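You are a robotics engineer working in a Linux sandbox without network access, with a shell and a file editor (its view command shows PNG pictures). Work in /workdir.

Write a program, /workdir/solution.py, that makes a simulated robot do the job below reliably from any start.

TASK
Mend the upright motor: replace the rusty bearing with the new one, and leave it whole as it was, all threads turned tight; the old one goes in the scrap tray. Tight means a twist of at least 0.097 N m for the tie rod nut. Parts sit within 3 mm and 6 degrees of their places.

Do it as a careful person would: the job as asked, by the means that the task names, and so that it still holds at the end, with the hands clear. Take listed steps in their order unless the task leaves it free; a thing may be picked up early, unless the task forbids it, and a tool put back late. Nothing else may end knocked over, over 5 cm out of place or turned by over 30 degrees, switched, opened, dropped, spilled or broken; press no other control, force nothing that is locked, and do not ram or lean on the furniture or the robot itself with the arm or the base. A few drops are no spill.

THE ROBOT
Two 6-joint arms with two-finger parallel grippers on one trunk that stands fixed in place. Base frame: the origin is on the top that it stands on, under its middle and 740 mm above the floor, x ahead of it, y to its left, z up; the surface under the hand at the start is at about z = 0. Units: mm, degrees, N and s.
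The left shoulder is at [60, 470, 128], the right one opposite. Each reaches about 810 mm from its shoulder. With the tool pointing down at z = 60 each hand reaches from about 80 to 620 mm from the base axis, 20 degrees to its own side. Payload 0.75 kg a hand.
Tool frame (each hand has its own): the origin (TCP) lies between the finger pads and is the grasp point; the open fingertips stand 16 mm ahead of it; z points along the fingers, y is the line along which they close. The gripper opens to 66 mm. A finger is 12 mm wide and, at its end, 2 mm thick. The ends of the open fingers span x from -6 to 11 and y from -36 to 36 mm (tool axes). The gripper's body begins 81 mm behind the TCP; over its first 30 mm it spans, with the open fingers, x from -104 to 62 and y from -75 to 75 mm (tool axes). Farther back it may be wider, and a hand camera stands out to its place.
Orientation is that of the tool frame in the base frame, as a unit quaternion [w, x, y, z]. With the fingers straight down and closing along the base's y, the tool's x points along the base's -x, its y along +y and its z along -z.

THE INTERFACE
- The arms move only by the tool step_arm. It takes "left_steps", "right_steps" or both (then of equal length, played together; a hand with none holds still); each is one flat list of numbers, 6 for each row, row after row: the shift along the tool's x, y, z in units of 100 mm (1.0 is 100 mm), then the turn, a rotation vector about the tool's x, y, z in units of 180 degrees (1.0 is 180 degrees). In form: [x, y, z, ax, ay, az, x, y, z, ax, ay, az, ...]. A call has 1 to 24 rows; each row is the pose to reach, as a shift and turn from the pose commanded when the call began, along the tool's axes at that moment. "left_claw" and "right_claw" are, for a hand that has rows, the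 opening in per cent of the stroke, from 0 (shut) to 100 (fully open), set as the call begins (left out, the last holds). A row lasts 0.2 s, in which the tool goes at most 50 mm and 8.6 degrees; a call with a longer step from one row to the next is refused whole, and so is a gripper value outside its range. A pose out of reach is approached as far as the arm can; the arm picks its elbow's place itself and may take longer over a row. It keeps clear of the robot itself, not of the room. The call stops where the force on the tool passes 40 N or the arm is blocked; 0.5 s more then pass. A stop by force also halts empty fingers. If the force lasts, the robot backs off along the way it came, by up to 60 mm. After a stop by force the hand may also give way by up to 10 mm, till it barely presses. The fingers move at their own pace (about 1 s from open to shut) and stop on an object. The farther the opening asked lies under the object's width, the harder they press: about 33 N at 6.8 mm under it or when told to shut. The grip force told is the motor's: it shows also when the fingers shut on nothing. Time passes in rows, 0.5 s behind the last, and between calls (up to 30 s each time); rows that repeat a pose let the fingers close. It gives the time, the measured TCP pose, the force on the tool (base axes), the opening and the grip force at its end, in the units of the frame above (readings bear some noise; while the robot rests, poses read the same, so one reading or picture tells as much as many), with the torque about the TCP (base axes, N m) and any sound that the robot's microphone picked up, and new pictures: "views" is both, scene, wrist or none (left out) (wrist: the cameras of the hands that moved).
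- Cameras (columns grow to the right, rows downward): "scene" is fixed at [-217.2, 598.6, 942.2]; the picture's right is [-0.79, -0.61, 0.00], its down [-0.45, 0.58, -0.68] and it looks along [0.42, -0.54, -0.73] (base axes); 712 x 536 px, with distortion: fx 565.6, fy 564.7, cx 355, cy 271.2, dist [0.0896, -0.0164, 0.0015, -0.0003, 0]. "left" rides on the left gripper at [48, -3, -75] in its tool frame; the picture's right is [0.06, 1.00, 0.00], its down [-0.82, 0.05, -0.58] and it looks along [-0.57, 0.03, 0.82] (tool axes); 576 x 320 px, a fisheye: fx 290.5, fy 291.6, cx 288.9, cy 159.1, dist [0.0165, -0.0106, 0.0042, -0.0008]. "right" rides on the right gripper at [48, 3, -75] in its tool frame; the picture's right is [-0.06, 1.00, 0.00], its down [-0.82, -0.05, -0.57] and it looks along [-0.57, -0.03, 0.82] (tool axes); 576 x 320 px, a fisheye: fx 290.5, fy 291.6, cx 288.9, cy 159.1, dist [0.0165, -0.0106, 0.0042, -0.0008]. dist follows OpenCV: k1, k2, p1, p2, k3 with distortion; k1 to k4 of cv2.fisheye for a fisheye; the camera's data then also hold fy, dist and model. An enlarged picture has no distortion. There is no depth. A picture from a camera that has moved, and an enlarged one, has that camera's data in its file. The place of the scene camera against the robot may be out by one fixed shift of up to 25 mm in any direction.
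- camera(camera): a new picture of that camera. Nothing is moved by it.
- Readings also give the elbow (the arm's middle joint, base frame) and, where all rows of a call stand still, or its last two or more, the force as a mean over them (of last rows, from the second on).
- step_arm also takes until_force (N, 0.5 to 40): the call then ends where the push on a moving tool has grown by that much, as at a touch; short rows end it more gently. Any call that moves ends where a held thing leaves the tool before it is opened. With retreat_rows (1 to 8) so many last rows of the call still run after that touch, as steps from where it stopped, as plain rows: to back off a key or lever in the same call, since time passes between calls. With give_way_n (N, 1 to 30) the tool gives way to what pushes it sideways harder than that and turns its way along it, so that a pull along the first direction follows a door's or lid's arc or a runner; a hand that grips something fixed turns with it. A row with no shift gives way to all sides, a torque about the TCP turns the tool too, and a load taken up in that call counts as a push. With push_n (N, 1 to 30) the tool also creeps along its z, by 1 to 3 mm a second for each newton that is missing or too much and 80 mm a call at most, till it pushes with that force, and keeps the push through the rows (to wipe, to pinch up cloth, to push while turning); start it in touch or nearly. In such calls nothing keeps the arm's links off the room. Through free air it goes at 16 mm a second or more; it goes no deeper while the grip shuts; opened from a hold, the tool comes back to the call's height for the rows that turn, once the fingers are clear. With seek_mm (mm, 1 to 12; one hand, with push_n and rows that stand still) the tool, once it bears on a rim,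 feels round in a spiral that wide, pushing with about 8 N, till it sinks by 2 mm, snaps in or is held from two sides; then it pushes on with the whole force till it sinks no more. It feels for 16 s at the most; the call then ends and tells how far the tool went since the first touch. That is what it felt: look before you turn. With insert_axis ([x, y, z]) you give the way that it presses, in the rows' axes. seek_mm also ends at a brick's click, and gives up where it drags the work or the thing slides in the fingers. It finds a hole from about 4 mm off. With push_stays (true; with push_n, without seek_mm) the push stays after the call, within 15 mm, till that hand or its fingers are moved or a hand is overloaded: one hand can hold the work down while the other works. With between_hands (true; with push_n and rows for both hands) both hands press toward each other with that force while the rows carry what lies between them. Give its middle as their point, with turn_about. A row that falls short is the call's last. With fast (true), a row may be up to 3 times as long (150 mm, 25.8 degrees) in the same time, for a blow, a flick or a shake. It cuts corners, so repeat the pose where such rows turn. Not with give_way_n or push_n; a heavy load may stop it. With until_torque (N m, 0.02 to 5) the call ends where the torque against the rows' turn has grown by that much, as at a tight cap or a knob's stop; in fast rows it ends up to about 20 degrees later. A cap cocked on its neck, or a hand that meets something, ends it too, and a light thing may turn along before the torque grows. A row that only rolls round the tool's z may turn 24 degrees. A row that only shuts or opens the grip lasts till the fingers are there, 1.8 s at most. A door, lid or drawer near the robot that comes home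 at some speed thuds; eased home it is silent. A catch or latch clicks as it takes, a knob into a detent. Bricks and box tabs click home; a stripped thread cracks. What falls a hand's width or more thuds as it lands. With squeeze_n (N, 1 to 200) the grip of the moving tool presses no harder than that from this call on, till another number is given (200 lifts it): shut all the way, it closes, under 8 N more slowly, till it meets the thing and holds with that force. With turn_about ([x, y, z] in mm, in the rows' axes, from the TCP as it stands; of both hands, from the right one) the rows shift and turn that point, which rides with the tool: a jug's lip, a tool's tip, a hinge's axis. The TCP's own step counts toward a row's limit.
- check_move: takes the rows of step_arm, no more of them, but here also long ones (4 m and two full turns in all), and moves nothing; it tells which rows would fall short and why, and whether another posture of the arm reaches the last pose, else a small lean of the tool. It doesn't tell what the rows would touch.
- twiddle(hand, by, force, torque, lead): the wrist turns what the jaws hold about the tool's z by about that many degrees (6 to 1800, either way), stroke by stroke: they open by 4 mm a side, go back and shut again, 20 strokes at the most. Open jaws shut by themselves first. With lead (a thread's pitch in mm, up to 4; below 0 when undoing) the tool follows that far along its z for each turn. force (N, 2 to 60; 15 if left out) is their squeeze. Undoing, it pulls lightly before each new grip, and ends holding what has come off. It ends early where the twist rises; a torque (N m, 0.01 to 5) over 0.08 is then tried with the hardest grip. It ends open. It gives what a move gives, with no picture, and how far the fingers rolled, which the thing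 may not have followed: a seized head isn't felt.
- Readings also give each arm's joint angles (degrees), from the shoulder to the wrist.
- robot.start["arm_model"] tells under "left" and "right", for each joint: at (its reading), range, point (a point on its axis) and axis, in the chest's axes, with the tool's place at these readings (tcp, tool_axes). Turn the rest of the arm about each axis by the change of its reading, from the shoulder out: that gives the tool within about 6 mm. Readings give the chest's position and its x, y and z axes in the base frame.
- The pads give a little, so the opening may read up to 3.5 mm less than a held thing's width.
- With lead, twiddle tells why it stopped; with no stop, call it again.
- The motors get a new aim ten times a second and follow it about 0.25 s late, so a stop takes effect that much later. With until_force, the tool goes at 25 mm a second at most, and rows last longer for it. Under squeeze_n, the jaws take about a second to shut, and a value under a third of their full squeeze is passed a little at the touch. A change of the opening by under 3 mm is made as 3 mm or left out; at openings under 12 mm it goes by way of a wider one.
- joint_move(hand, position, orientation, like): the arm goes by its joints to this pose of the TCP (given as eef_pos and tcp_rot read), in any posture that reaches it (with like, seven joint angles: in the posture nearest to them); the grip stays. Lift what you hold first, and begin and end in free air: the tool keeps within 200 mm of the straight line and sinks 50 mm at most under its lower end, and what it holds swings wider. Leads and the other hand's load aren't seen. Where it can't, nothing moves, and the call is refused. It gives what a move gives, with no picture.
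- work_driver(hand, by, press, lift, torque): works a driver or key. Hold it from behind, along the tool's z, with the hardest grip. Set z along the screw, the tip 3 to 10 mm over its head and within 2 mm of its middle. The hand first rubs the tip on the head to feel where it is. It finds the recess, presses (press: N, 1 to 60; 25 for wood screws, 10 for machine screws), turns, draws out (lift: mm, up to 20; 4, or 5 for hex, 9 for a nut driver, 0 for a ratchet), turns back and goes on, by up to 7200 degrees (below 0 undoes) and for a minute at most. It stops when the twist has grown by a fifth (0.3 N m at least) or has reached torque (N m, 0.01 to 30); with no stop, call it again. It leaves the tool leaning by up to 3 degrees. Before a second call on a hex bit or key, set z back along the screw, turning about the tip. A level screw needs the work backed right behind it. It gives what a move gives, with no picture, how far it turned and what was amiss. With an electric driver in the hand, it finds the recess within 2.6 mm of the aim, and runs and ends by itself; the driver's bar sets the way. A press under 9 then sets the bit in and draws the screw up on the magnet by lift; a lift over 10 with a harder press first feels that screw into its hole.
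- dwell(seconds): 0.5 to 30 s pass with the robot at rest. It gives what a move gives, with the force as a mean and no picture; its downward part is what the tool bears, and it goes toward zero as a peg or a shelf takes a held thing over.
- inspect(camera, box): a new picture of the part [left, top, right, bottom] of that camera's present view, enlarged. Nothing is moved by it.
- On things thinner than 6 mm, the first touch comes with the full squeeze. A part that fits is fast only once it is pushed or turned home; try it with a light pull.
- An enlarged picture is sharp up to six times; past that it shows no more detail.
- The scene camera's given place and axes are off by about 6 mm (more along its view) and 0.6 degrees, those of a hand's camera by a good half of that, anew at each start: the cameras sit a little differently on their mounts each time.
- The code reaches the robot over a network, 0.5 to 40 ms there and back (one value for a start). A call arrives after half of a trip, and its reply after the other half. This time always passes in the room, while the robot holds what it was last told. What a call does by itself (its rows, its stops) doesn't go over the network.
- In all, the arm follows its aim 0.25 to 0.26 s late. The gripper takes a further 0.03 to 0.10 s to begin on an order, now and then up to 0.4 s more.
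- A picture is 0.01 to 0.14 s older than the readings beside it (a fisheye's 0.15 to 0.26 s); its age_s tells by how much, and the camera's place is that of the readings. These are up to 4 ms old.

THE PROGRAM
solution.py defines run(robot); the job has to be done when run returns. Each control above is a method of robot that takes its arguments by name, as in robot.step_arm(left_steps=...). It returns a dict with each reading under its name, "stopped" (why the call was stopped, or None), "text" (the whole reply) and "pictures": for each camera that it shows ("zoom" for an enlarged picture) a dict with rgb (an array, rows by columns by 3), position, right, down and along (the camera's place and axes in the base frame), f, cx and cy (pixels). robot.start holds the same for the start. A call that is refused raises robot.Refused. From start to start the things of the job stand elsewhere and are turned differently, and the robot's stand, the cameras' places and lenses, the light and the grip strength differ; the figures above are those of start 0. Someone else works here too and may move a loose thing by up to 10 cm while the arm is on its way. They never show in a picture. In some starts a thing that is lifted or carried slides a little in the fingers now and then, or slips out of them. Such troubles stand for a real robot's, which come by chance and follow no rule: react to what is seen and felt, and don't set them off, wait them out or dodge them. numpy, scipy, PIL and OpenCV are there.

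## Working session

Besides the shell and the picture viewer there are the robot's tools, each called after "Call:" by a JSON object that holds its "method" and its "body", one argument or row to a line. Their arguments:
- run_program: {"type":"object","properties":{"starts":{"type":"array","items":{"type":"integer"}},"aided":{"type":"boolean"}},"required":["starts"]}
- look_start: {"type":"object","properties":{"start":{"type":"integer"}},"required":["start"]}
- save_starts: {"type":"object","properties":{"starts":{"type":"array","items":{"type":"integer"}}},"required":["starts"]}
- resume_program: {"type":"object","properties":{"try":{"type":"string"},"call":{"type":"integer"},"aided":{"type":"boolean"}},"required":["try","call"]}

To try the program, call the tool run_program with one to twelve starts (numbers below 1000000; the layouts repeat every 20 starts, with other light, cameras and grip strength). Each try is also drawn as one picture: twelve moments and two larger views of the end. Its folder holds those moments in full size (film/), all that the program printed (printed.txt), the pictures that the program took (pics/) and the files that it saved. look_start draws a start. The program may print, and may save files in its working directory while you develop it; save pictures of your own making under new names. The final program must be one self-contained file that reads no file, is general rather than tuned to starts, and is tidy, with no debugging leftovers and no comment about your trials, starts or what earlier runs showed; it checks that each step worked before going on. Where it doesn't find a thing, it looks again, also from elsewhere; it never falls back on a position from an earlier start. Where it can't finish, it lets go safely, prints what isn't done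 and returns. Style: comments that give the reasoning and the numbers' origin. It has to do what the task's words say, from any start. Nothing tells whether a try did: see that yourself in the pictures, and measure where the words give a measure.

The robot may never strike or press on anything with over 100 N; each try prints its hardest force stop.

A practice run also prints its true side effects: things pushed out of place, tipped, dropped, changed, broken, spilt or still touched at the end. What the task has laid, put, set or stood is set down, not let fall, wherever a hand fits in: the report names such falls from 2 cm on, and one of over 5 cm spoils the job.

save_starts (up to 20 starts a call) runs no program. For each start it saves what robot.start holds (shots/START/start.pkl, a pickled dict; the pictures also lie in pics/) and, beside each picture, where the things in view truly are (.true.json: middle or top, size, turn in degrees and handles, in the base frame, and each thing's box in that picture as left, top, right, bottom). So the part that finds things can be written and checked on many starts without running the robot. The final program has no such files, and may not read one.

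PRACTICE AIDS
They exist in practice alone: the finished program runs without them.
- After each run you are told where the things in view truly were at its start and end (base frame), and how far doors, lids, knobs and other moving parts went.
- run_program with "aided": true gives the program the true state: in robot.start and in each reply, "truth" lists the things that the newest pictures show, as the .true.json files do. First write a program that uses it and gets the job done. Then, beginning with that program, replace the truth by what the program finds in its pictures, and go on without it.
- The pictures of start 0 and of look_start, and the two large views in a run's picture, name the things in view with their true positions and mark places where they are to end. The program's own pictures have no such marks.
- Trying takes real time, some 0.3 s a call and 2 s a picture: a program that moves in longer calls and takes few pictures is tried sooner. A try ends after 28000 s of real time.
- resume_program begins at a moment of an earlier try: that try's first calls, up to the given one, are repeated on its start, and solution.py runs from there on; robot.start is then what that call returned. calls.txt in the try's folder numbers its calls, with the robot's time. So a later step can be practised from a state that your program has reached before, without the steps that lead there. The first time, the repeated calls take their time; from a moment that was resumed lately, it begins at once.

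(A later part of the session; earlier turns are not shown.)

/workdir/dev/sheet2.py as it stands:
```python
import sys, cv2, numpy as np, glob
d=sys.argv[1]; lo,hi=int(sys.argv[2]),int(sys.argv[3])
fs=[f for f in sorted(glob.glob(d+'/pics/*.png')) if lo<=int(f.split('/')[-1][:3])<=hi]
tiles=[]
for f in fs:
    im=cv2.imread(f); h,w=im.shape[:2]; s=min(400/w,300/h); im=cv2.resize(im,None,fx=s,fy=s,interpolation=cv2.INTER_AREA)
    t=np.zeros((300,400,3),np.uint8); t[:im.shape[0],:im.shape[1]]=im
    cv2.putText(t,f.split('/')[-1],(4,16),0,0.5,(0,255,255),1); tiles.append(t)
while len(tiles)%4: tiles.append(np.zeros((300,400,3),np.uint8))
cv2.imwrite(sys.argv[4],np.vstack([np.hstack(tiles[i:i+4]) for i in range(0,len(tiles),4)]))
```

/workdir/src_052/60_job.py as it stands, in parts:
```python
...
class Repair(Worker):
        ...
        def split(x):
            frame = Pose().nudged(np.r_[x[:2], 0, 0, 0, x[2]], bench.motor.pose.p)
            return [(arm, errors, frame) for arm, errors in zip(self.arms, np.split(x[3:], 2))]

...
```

```bash
cd /workdir && cat dev/lastshaft.py; python3 dev/lastshaft.py runs/053 /tmp/shaft53.png; for s in 98 109; do echo == $s; cat runs/053_start$s/printed.txt; done; echo; tail -60 runs/053_start98/calls.txt | cut -c1-220; grep -n "def tighten\|def screw\|def twist\|0\.17\|TIGHT" solution.py
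```

```text
import sys, cv2, numpy as np, glob
tiles=[]
for d in sorted(glob.glob(sys.argv[1]+'_start*'), key=lambda s:int(s.split('start')[-1])):
    best=None
    for f in sorted(glob.glob(d+'/pics/*_zoom.png'), key=lambda s:int(s.split('/')[-1].split('_')[0])):
        im=cv2.imread(f).astype(int); h,w=im.shape[:2]
        orange=((im[...,2]>1.5*im[...,1])&(im[...,1]>1.5*im[...,0])&(im[...,2]>110)).mean()
        blue=((im[...,0]>1.3*im[...,2])).mean()
        if orange>0.004 and blue>0.02: best=f
    im=cv2.imread(best); s=min(400/im.shape[1],400/im.shape[0]); im=cv2.resize(im,None,fx=s,fy=s,interpolation=cv2.INTER_AREA)
    t=np.zeros((400,400,3),np.uint8); t[:im.shape[0],:im.shape[1]]=im
    cv2.putText(t,d.split('_')[-1]+' '+best.split('/')[-1],(4,16),0,0.55,(0,255,255),2); tiles.append(t)
while len(tiles)%4: tiles.append(np.zeros((400,400,3),np.uint8))
cv2.imwrite(sys.argv[2],np.vstack([np.hstack(tiles[i:i+4]) for i in range(0,len(tiles),4)]))
== 98
While trying to screw the first nut tight: the fingers have missed the first nut.
The motor is mended.
== 109
While trying to put the new bearing on: the right arm was stopped: stopped in row 13 (right hand): the held thing left the tool; the commanded pose is now the measured one.
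While trying to put the new bearing on: the right arm was stopped: stopped in row 5 (right hand): the held thing left the tool; the commanded pose is now the measured one.
The motor is mended.

746 1008.8 s inspect
747 1010.0 s step_arm
748 1010.8 s step_arm
749 1013.3 s step_arm
750 1014.0 s step_arm
751 1014.8 s step_arm
752 1015.5 s step_arm
753 1016.3 s step_arm
754 1017.0 s step_arm
755 1017.8 s step_arm
756 1018.5 s step_arm
757 1019.2 s step_arm
758 1020.1 s step_arm
759 1020.9 s step_arm
760 1021.6 s step_arm
761 1022.4 s step_arm
762 1023.1 s step_arm
763 1023.9 s step_arm
764 1024.6 s step_arm
765 1025.3 s step_arm
766 1026.0 s step_arm
767 1026.9 s step_arm
768 1027.6 s step_arm
769 1028.5 s step_arm
770 1029.4 s step_arm
771 1033.2 s step_arm
772 1034.2 s dwell
773 1034.2 s camera
774 1034.5 s inspect
775 1035.6 s step_arm
776 1036.5 s step_arm
777 1037.9 s step_arm
778 1038.6 s step_arm
779 1039.3 s step_arm
780 1040.0 s step_arm
781 1040.8 s step_arm
782 1041.5 s step_arm
783 1042.3 s step_arm
784 1043.1 s step_arm
785 1044.0 s step_arm
786 1044.7 s step_arm
787 1045.4 s step_arm
788 1046.1 s step_arm
789 1046.9 s step_arm
790 1047.7 s step_arm
791 1048.4 s step_arm
792 1049.1 s step_arm
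793 1049.9 s step_arm
794 1050.9 s dwell
795 1051.6 s step_arm
796 1052.6 s dwell
797 1053.5 s step_arm
798 1054.5 s step_arm
799 1055.5 s dwell
800 1055.5 s camera
801 1055.9 s inspect
802 1057.4 s step_arm
803 1059.2 s step_arm
804 1062.5 s step_arm
805 1065.9 s step_arm
1077:TIGHTEST = 0.35  # of the room that the hand should have, it needs this share at least
1188:        return cost + 6 * beyond(1, ratio) if ratio > TIGHTEST * margin else np.inf
1202:                if all(q is not None and self.clearance(arm, q, opening, but) > TIGHTEST
1278:        least = TIGHTEST - 0.05
1702:    TIGHT = 0.17  # N m beyond the wrist's friction: 0.097 is asked, and readings scatter by 0.02
1830:    def screw_on(self, nut):
1849:            while stroke > 3 and twist < self.TIGHT:
1853:                if twist >= self.TIGHT:  # a second reading guards against the scatter
1858:            if twist >= self.TIGHT:
```

View /workdir/runs/053_start109/film.png

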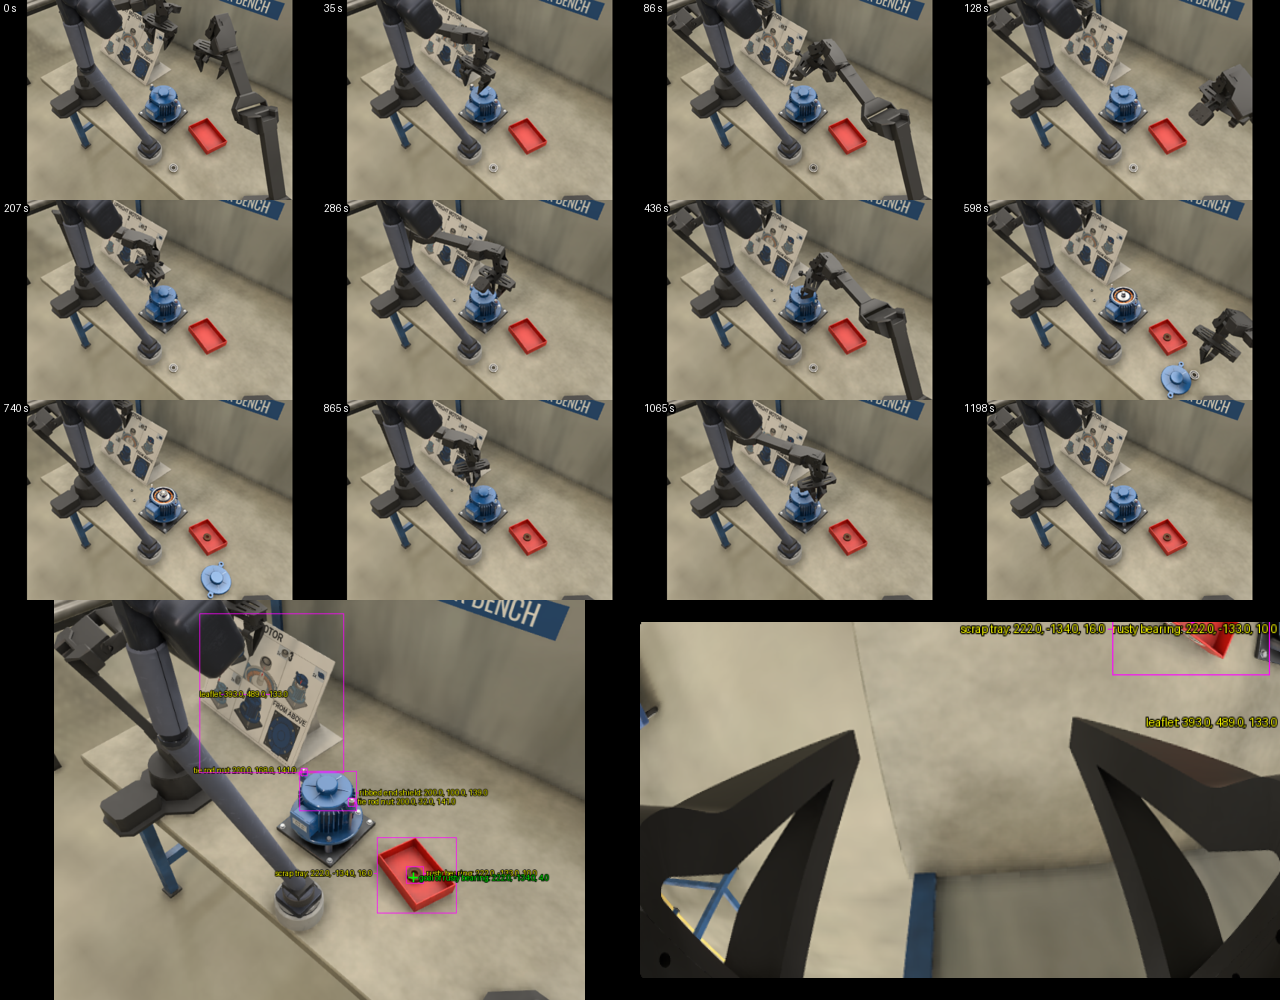

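View /workdir/runs/053_start98/film.png

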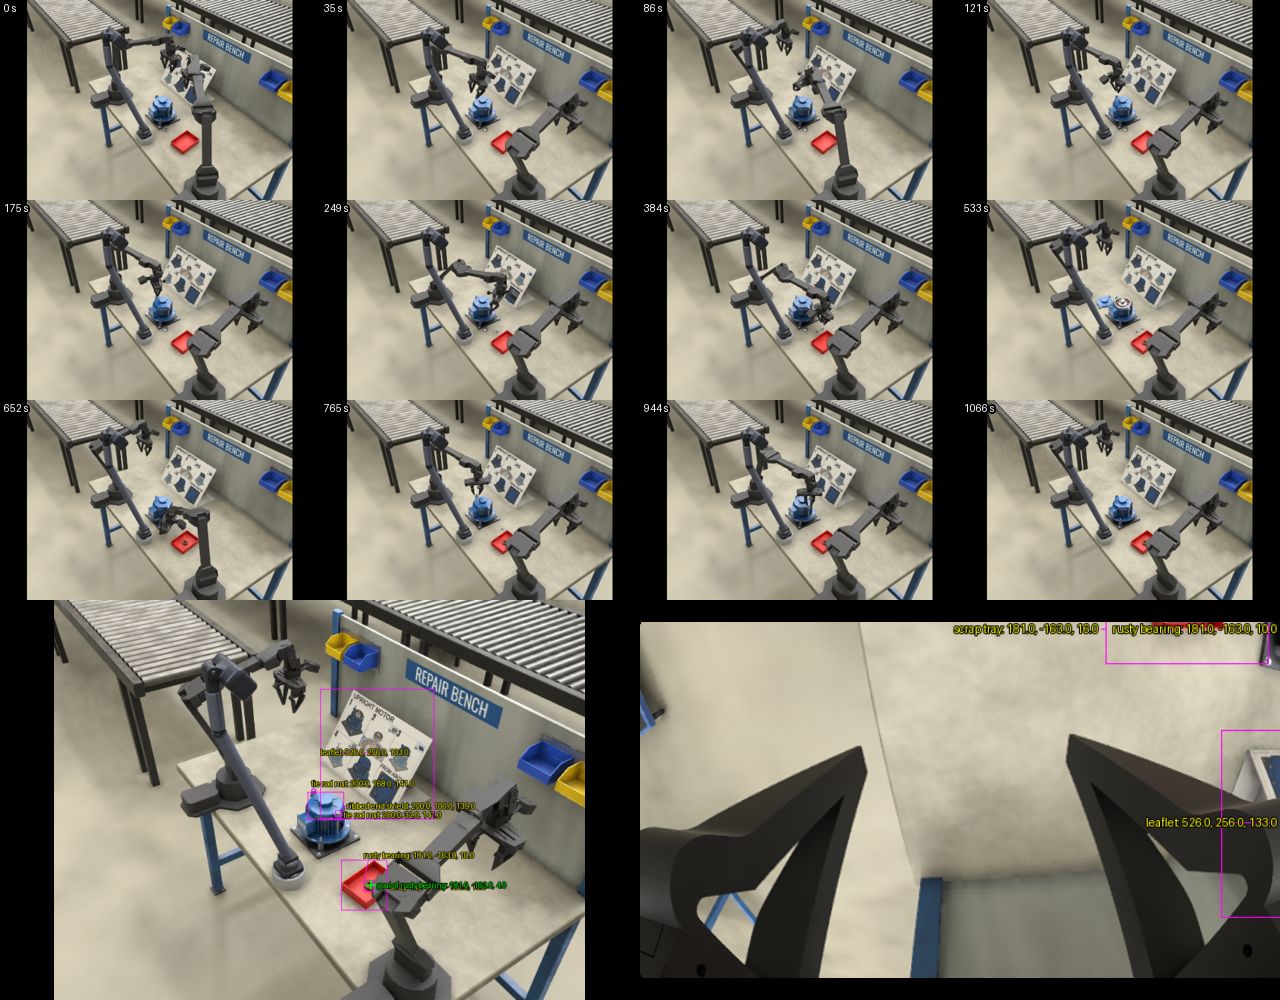

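View /tmp/shaft53.png

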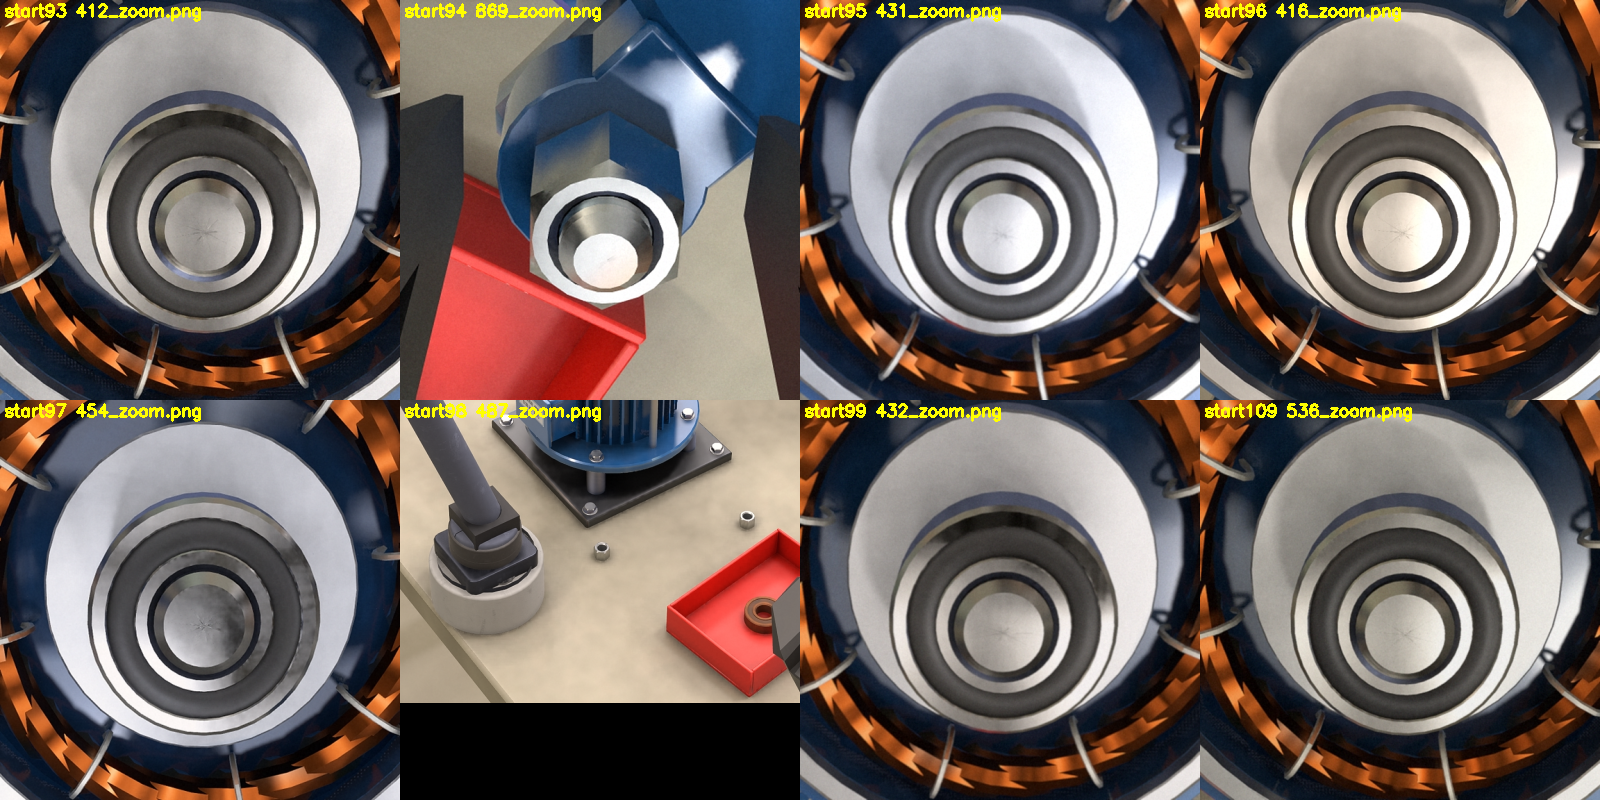

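```bash
cd /workdir && sed -n 1695,1965p solution.py; for d in runs/052_start* runs/053_start*; do echo "== $d"; grep -v "The motor is mended" $d/printed.txt; done
```

```text
# ---------------------------------------------------------------- the job

class Repair(Worker):
    """The steps of the job. Each starts from what is known now, so that it can be repeated."""

    TIGHT = 0.17  # N m beyond the wrist's friction: 0.097 is asked, and readings scatter by 0.02
    END = 167.0  # the strokes use the last joint's range of 175 degrees up to here

    def get_ready(self):
        """Finds the motor, and sets all three cameras and both arms' readings by it."""
        bench, motor = self.bench, self.bench.motor
        for arm in self.arms:
            self.park(arm)
            arm.calibrate()
        eye, fit = self.search(motor)
        seen_from = fit.pose.inverse() @ eye.camera
        motor.pose = upright(flat(fit.pose.p), fit.pose.yaw)
        bench.shield.pose = bench.seat(bench.shield)
        self.arms.sort(key=lambda arm: norm(arm.shoulder - motor.pose.p))
        box_side = sum(self.learn(arm) for arm in self.arms)
        if not box_side:
            raise Trouble("the hand cameras do not find the motor")
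        if eye is self.scene:
            eye.camera = motor.pose @ seen_from
        if box_side < 0:
            motor.pose = around(motor.pose, [180])[0]
        for part in (*bench.nuts, bench.shield):
            part.pose = bench.seat(part)

    def learn(self, arm):
        """Views of the motor from several sides tell the errors of an arm's readings.

        Only the terminal box tells the motor from itself turned half round. Returns how much
        better it fits on the side where it is supposed to be.
        """
        motor, box_side = self.bench.motor, 0.0
        for turns in (ANY_WAY, *np.split(ANY_WAY, 4)):
            try:
                self.watch(flat(motor.pose.p, 135), 200 if arm.sightings else 270, [arm], turns)
            except Trouble:
                continue
            if not arm.calibrated:
                arm.calibrate()
            if not arm.sightings:  # the first view may be 50 mm and 6 degrees off
                fit = self.spot(arm, motor, motor.pose.p)
                if not fit:
                    continue
                flip = 180 * round(wrap(motor.pose.yaw - fit.pose.yaw) / 180)
                arm.sighted(motor.pose @ around(fit.pose, [flip])[0].inverse() @ arm.tool)
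            fit = self.fix(arm, 3.0, 1.2)
            if fit:
                other = Match(fit.view, fit.shape, *around(fit.pose, [180]), fit.pivot, fit.spread)
                box_side += fit.score - other.refine().score
                self.anchor()
        return box_side

    def anchor(self):
        """Shifts and turns the motor to where the errors of both arms come out least."""
        bench = self.bench

        def split(x):
            frame = Pose().nudged(np.r_[x[:2], 0, 0, 0, x[2]], bench.motor.pose.p)
            return [(arm, errors, frame) for arm, errors in zip(self.arms, np.split(x[3:], 2))]

        def misfit(x):
            return np.concatenate([arm.misfit(errors, frame) for arm, errors, frame in split(x)])

        start = np.r_[0, 0, 0, self.arms[0].errors, self.arms[1].errors]
        best = least_squares(misfit, start, loss="soft_l1", max_nfev=30).x
        for arm, errors, frame in split(best):
            arm.refit(errors, frame)
        bench.motor.pose = frame @ bench.motor.pose
        bench.shield.pose = bench.seat(bench.shield)

    # -- the nuts

    def wrench(self, nut):
        """The arm and tool pose for turning a nut: upright, or leaning as little as will do."""
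        grips = [((lean / 1.5) ** 2, nut.grip(-lean)) for lean in range(14)]
        arm, _, (tool,) = self.plan(grips, [around(nut.pose, ANY_WAY)], nut.opening, nut)
        return arm, tool

    def grip_nut(self, arm, tool, nut, way):
        """Rolls back and grips the nut's flats. Returns the stroke that there is room for."""
        def stance():
            """`tool` rolled to the first pair of flats within the joint's range."""
            first = -way * self.END - arm.sense * arm.reach(tool)[5]
            roll = first + way * (way * (nut.pose.yaw - tool.yaw - first) % 60)
            touch = nut.pose.p + (nut.tips + 4 + 15 * np.sin(np.radians(tool.tilt))) * UP
            return Pose(touch, tool.R @ turn(-roll * UP)) @ Pose((4 - TIP) * UP)

        def roll_to(goal):
            arm.roll(arm.sense * (arm.reach(goal)[5] - arm.aim[5]))

        if arm is not self.arm or norm(arm.tool.p - stance().p) > 8:
            self.travel(arm, stance() @ Pose(-30 * UP), claw=nut.opening)
        roll_to(stance())
        if not self.check(arm, nut):
            raise Trouble(f"the {nut.name} is not on its rod")
        goal = stance()
        if abs(arm.tool.gap(goal)[5]) > 10:
            roll_to(goal)
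        arm.settle(goal, (0, 0, TIP - 4), mm=0.8)
        self.shut(arm, nut)
        return self.END - way * arm.sense * arm.aim[5]

    def turn_nut(self, arm, nut, by):
        arm.roll(by)
        height = np.clip(nut.pose.p[2] + by / 360 * PITCH, NUT_SEAT, THREAD_START)
        nut.pose = upright(flat(nut.pose.p, height), nut.pose.yaw + by)

    def unscrew(self, nut):
        """Undoes a nut stroke by stroke, and lays it on the bench."""
        self.find(nut)
        if not self.bench.mounted(nut):  # it has slipped from the fingers
            self.clear_away(nut)
            return
        arm, tool = self.wrench(nut)
        spot = self.free_spot(nut, tool.p, [(0, arm, tool.inverse() @ nut.pose)])
        for count in range(12):
            stroke = self.grip_nut(arm, tool, nut, 1)
            # A stroke of 300 degrees frees a nut that looks half a millimetre short of free.
            # Eight strokes make the six turns, so after them the looks get more slack.
            last = THREAD_START - nut.pose.p[2] < (0.55 if count < 8 else 1.5)
            arm.shift(UP)  # the nut rises by 1 mm in a stroke
            self.turn_nut(arm, nut, stroke)
            if last:
                self.lift(arm, nut)
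                self.set_down(arm, self.carry(arm, spot, 30))
                return
            arm.claw(nut.opening)
        raise Trouble(f"the {nut.name} does not come off")

    def screw_on(self, nut):
        """Puts a nut on its rod, runs it down and feels it tight."""
        self.find(nut)
        if not self.bench.mounted(nut):
            self.insert(self.take(nut, around(self.bench.seat(nut, nut.rest), nut.alike)))
        arm, tool = self.wrench(nut)
        self.travel(arm, tool @ Pose(-30 * UP), claw=nut.opening)
        idle = []  # the twist reading is the wrist motor's, so it includes that joint's friction
        for by in (30, -6, -5, -5, -5, -5, -5):
            arm.roll(by)
            idle.append(arm.twist)
        idle = np.median(idle[2:])
        for _ in range(14):
            stroke = self.grip_nut(arm, tool, nut, -1)
            arm.shift(-2 * UP)  # a light push lets the thread start
            # Quickly till half a millimetre, which is 150 degrees, above the seat.
            free = np.clip((nut.pose.p[2] - NUT_SEAT - 0.5) / PITCH * 360, 0, stroke)
            self.turn_nut(arm, nut, -free)
            twist, stroke = 0.0, stroke - free
            while stroke > 3 and twist < self.TIGHT:
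                step = 6 if twist < 0.06 else 3  # once seated, a degree adds 0.012 N m
                self.turn_nut(arm, nut, -step)
                twist, stroke = abs(arm.twist - idle), stroke - step
                if twist >= self.TIGHT:  # a second reading guards against the scatter
                    arm.rest()
                    twist = (twist + abs(arm.twist - idle)) / 2
            arm.relax()
            arm.claw(nut.opening)
            if twist >= self.TIGHT:
                if self.check(arm, nut) and nut.pose.p[2] < NUT_SEAT + 1:
                    arm.line(arm.tool @ Pose(-30 * UP), mm=12)
                    return
                raise Trouble(f"the {nut.name} binds before it is down")
        raise Trouble(f"the {nut.name} does not get tight")

    # -- the shield and the bearings

    def clear_away(self, part):
        """Takes a part off the motor and lays it on the bench."""
        for _ in range(4):
            self.find(part)
            if not self.bench.on_motor(part.pose):
                return
            self.put_aside(part)
        raise Trouble(f"the {part.name} is still on the motor")

    def uncover(self):
        self.clear_away(self.bench.shield)
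        self.bench.old.pose = self.bench.seat(self.bench.old)

    def scrap(self, part):
        """Sets a part down in the tray, and sees that it lies there."""
        tray = self.bench.tray

        def floor():
            """Its middle if the hand gets at that, or else towards one of its ends."""
            self.find(tray)
            return [pose for x in (0, -30, 30)
                    for pose in around(tray.pose @ Pose((x, 0, TRAY_FLOOR)), ANY_WAY)]

        def inside():
            self.find(part)
            return (np.abs(tray.pose.local(part.pose.p)) < (*(TRAY_HALF - part.radius), 12)).all()

        if floor() and inside():
            return
        arm = self.take(part, floor(), STEEP)
        for _ in range(4):
            place, planned = self.carry(arm, floor(), HOVER), tray.pose
            if self.check(arm, tray) and np.abs(planned.gap(tray.pose)).max() < 10:
                place = tray.pose @ planned.inverse() @ place
                self.set_down(arm, Pose(flat(place.p, TRAY_FLOOR), place.R))
                break
        if arm.load or not self.check(arm, part) or not inside():
            raise Trouble(f"the {part.name} is not in the tray")

    def fit(self, part):
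        """Puts a bearing or the shield in its seat, and makes sure that it is right down."""
        def high():
            """How far it stands above its seat, by a fresh look."""
            if not self.check(self.arm, part) or not self.bench.mounted(part):
                raise Trouble(f"the {part.name} is not on the motor")
            return part.pose.p[2] - part.rest

        self.find(part)
        if not self.bench.mounted(part) or part.pose.p[2] > part.rest + 4:
            for arm in self.arms:
                arm.snapped = False
            self.insert(self.take(part, around(self.bench.seat(part), part.alike)))
        else:
            self.watch(part.pose.p, 170)
        for presses in range(4):
            # A bearing stops under 1 mm short of home, too little to be sure of in a picture.
            home = part is not self.bench.new or any(arm.snapped for arm in self.arms)
            if high() < 1.5 and (home or presses > 2):
                return
            if part.pose.p[2] > part.rest + 4 or presses > 2:
                raise Trouble(f"the {part.name} is not seated")
            self.press(part)

    # -- the whole

    def steps(self):
        bench = self.bench
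        return [("find the motor", self.get_ready),
                *((f"find the {x.name}", partial(self.find, x)) for x in (bench.tray, bench.new)),
                # The shield needs the most room, so it has the first choice.
                ("find a place for the end shield", partial(self.spot_for, bench.shield)),
                *((f"take the {nut.name} off", partial(self.unscrew, nut)) for nut in bench.nuts),
                ("take the end shield off", self.uncover),
                ("put the rusty bearing in the scrap tray", partial(self.scrap, bench.old)),
                ("put the new bearing on", partial(self.fit, bench.new)),
                ("put the end shield on", partial(self.fit, bench.shield)),
                *((f"screw the {x.name} tight", partial(self.screw_on, x)) for x in bench.nuts)]

    def attempt(self, name, step):
        """Does a step, and after a mishap tidies up and does it again. Returns if it worked."""
        for _ in range(5):
            try:
                step()
                return True
            except Trouble as trouble:
                print(f"While trying to {name}: {trouble}.")
            with suppress(Trouble):
                self.recover()
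        return False


def run(robot):
    job = Repair(robot)
    steps = job.steps()
    while steps and job.attempt(*steps[0]):
        steps.pop(0)
    if not job.attempt("take the hand away", partial(job.park, job.arm)):
        steps.append(("take the hand away", None))
    print("Not done: " + "; ".join(name for name, _ in steps) if steps else "The motor is mended.")
== runs/052_start104
== runs/052_start80
While trying to put the rusty bearing in the scrap tray: the right arm was stopped: stopped in row 12 (right hand): the held thing left the tool; the commanded pose is now the measured one.
== runs/052_start81
== runs/052_start82
== runs/052_start83
== runs/052_start85
== runs/052_start86
== runs/052_start87
== runs/052_start88
== runs/052_start90
While trying to put the rusty bearing in the scrap tray: the rusty bearing has slipped from the fingers.
== runs/052_start91
== runs/052_start92
== runs/053_start109
While trying to put the new bearing on: the right arm was stopped: stopped in row 13 (right hand): the held thing left the tool; the commanded pose is now the measured one.
While trying to put the new bearing on: the right arm was stopped: stopped in row 5 (right hand): the held thing left the tool; the commanded pose is now the measured one.
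== runs/053_start93
== runs/053_start94
== runs/053_start95
== runs/053_start96
== runs/053_start97
== runs/053_start98
While trying to screw the first nut tight: the fingers have missed the first nut.
== runs/053_start99
```

```bash
cd /workdir && cat > /tmp/pick.py <<'E'
import cv2, numpy as np, glob
rows=[]
for s in (94,98):
    c=[]
    for f in sorted(glob.glob(f'runs/053_start{s}/pics/*_zoom.png'), key=lambda s:int(s.split('/')[-1].split('_')[0])):
        im=cv2.imread(f).astype(int)
        copper=((im[...,2]>1.5*im[...,1])&(im[...,1]>1.8*im[...,0])&(im[...,2]>110)).mean()
        if copper>0.02: c.append(f)
    print(s,[x.split('/')[-1] for x in c])
    t=[]
    for f in c[-4:]:
        im=cv2.imread(f); k=min(400/im.shape[1],400/im.shape[0]); im=cv2.resize(im,None,fx=k,fy=k,interpolation=cv2.INTER_AREA)
        z=np.zeros((400,400,3),np.uint8); z[:im.shape[0],:im.shape[1]]=im
        cv2.putText(z,f'{s} '+f.split('/')[-1],(4,16),0,0.55,(0,255,255),2); t.append(z)
    while len(t)<4: t.append(np.zeros((400,400,3),np.uint8))
    rows.append(np.hstack(t))
cv2.imwrite('/tmp/pick.png',np.vstack(rows))
E
python3 /tmp/pick.py; python3 dev/sheet2.py runs/053_start109 380 540 /tmp/s109.png; python3 dev/sheet2.py runs/053_start98 485 600 /tmp/s98.png
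```

```text
94 ['363_zoom.png', '371_zoom.png', '407_zoom.png', '419_zoom.png', '437_zoom.png', '451_zoom.png']
98 ['335_zoom.png', '344_zoom.png', '372_zoom.png', '389_zoom.png', '407_zoom.png', '421_zoom.png']
```

View /tmp/pick.png

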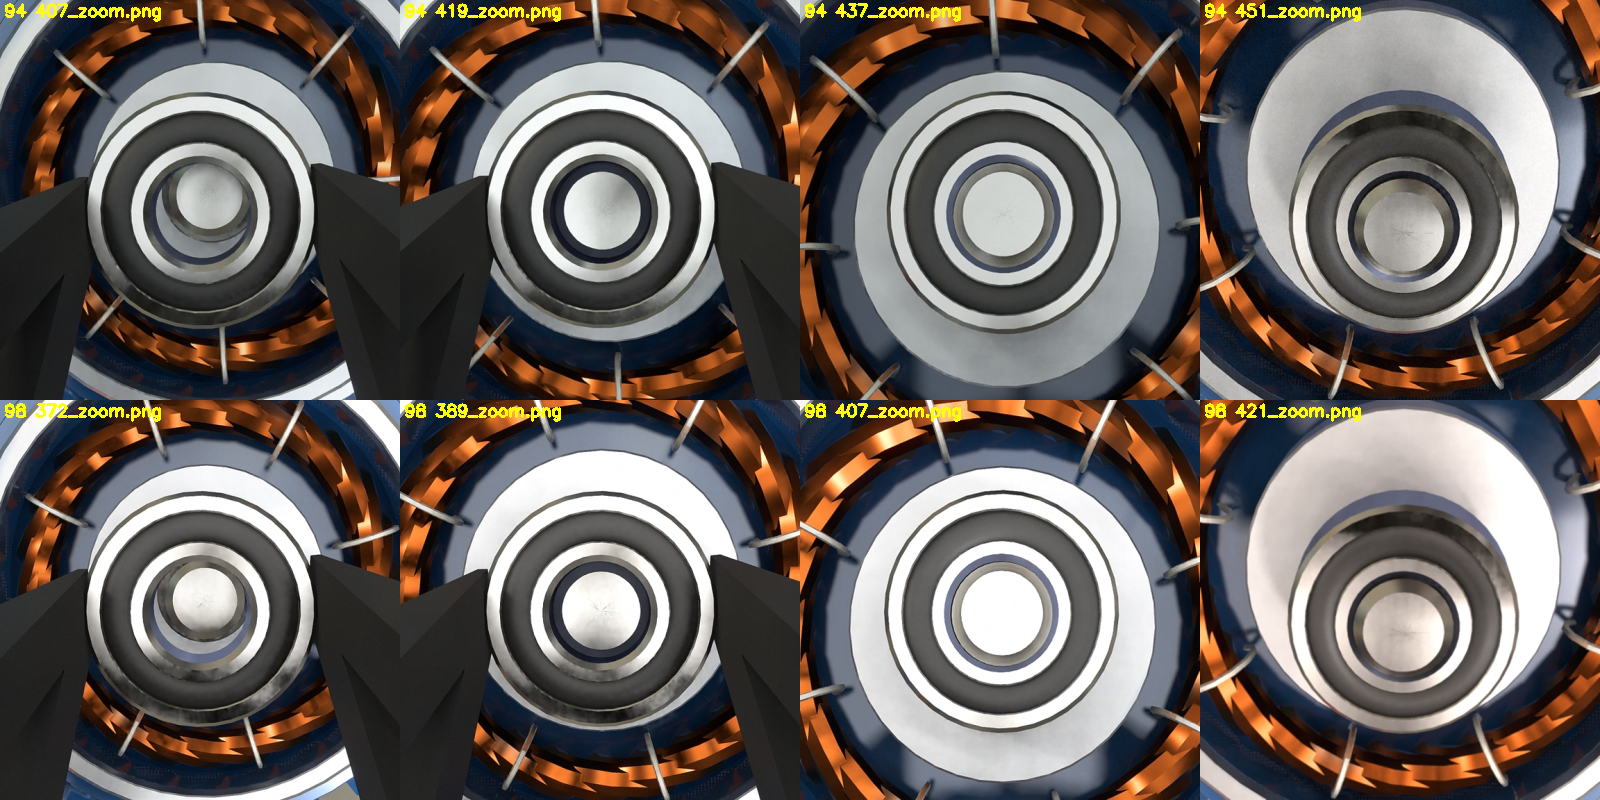

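View /tmp/s109.png

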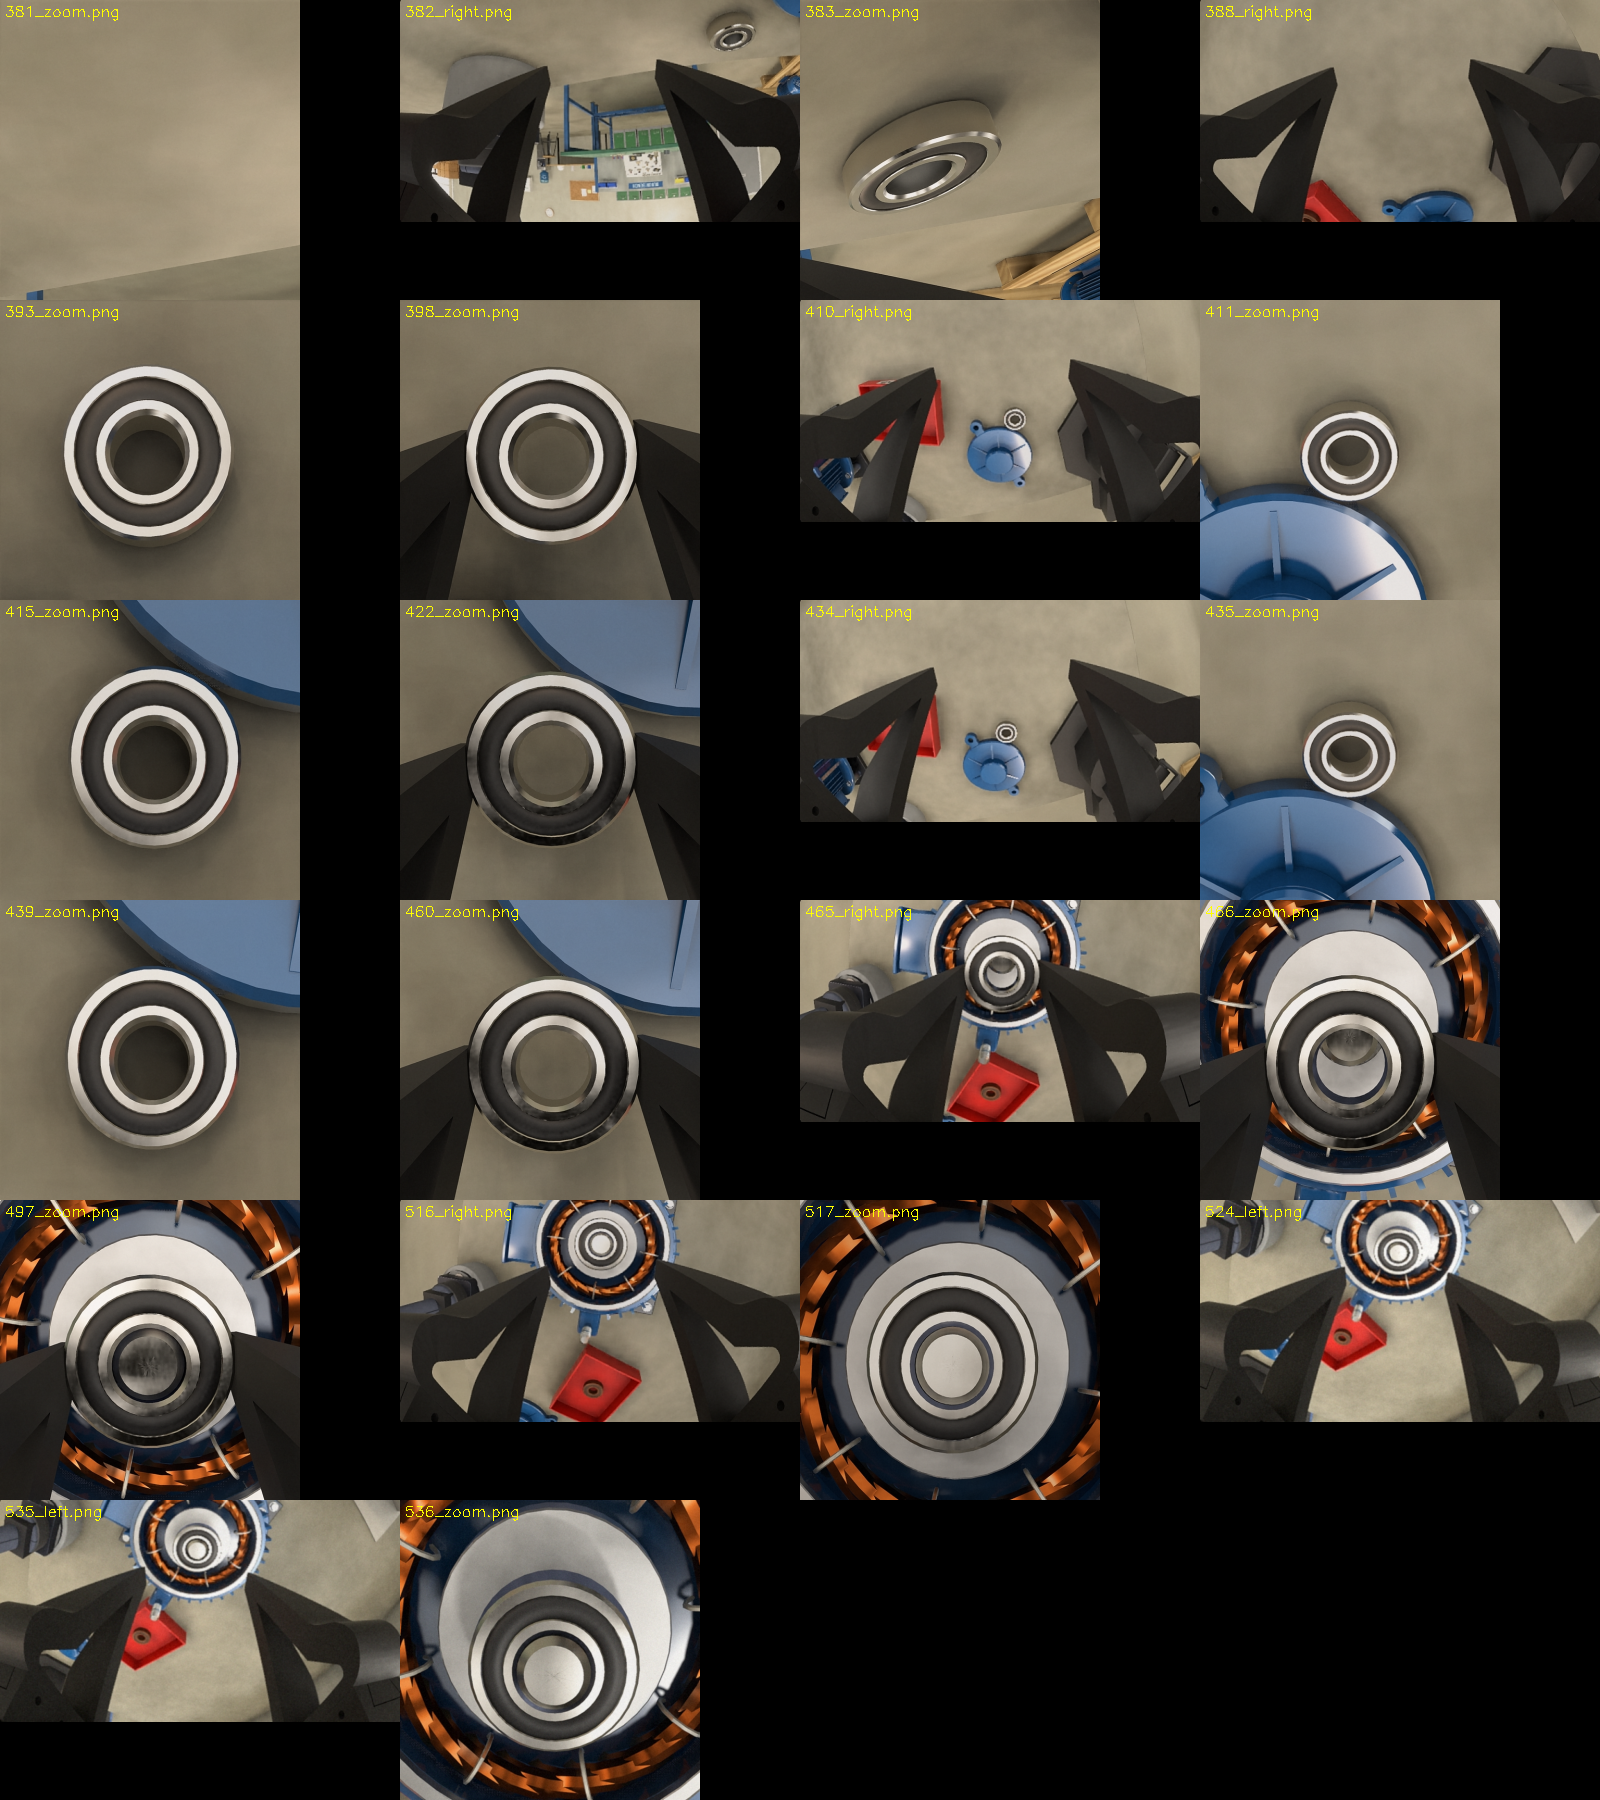

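View /tmp/s98.png

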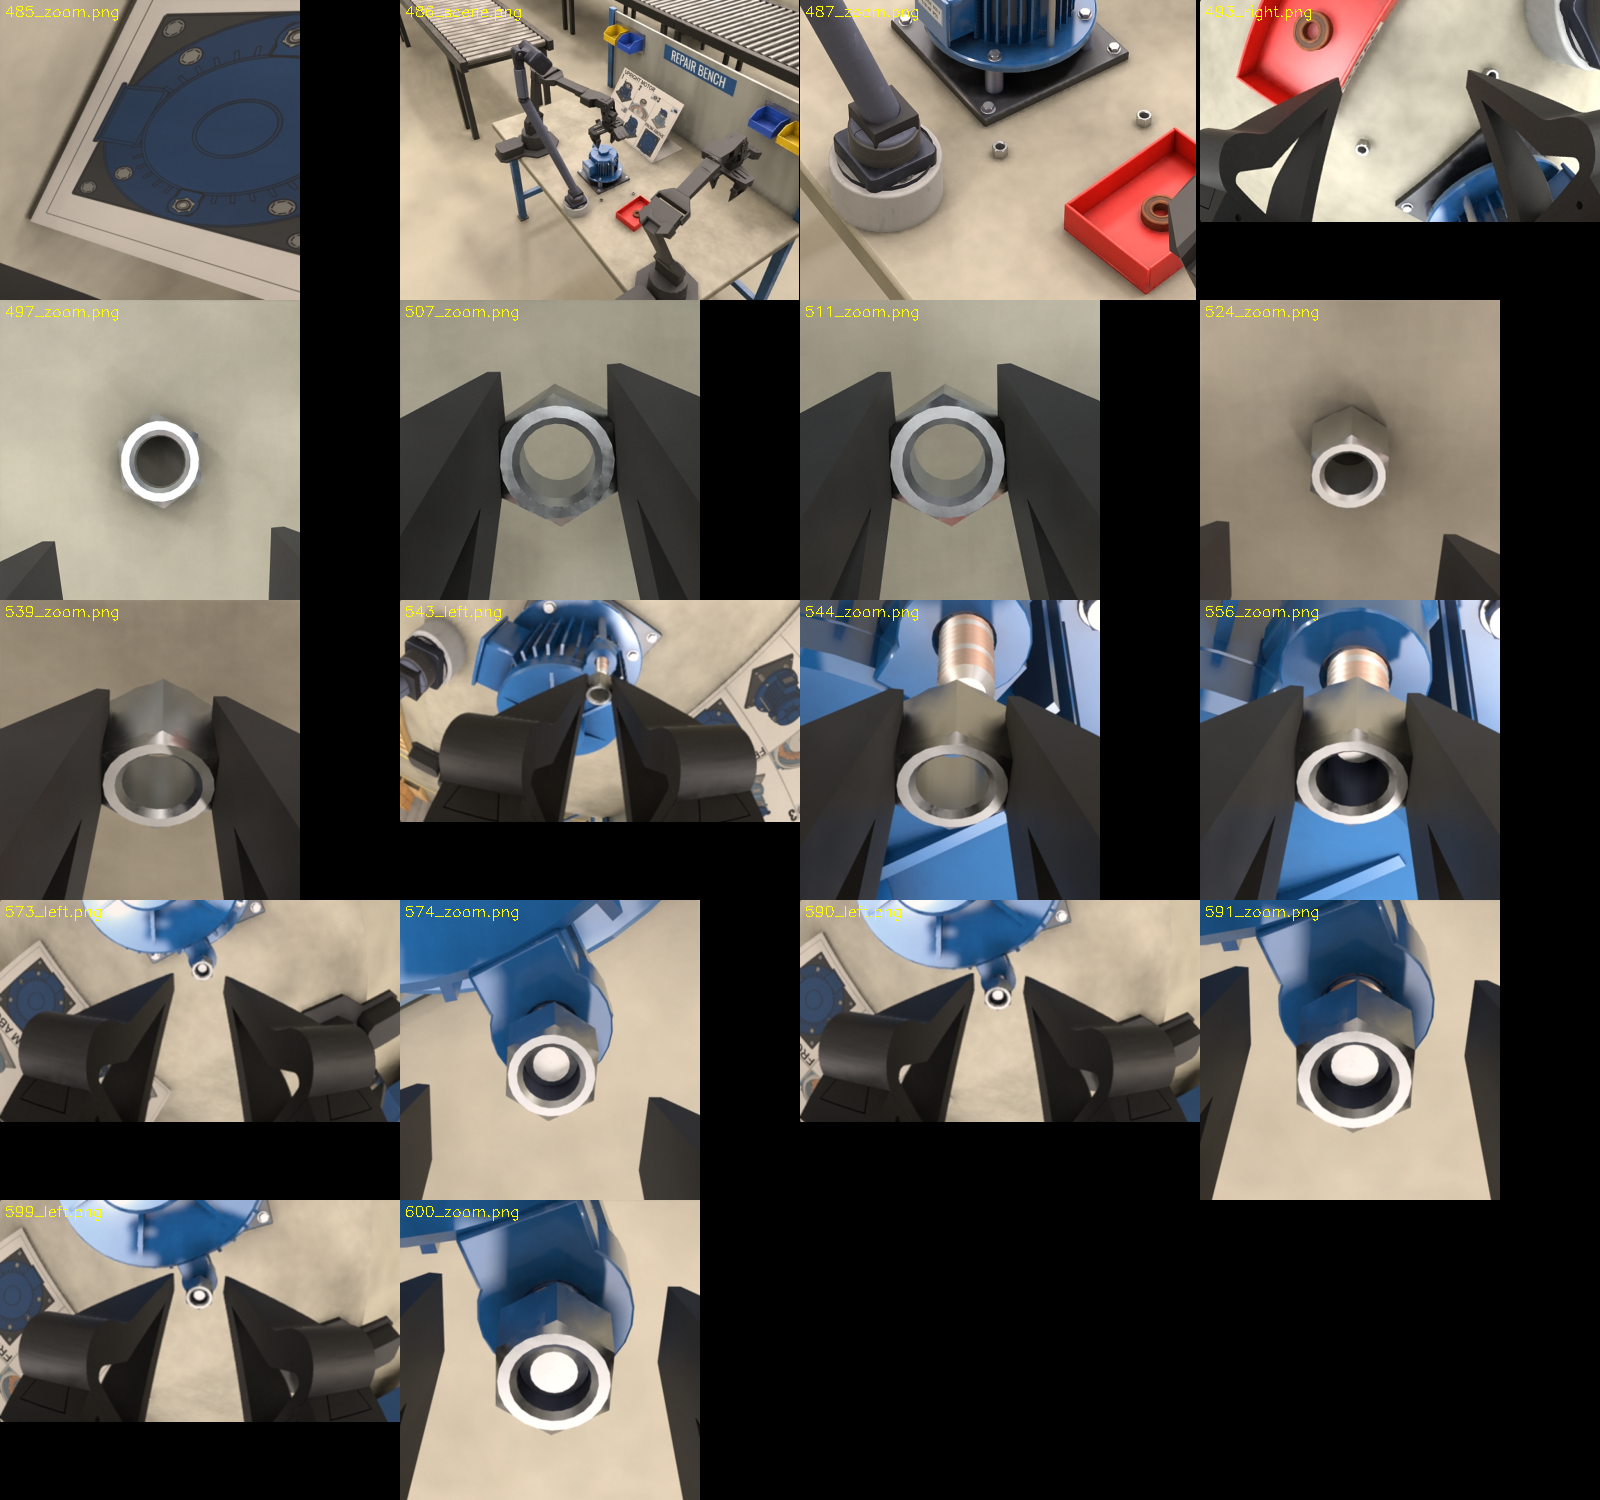

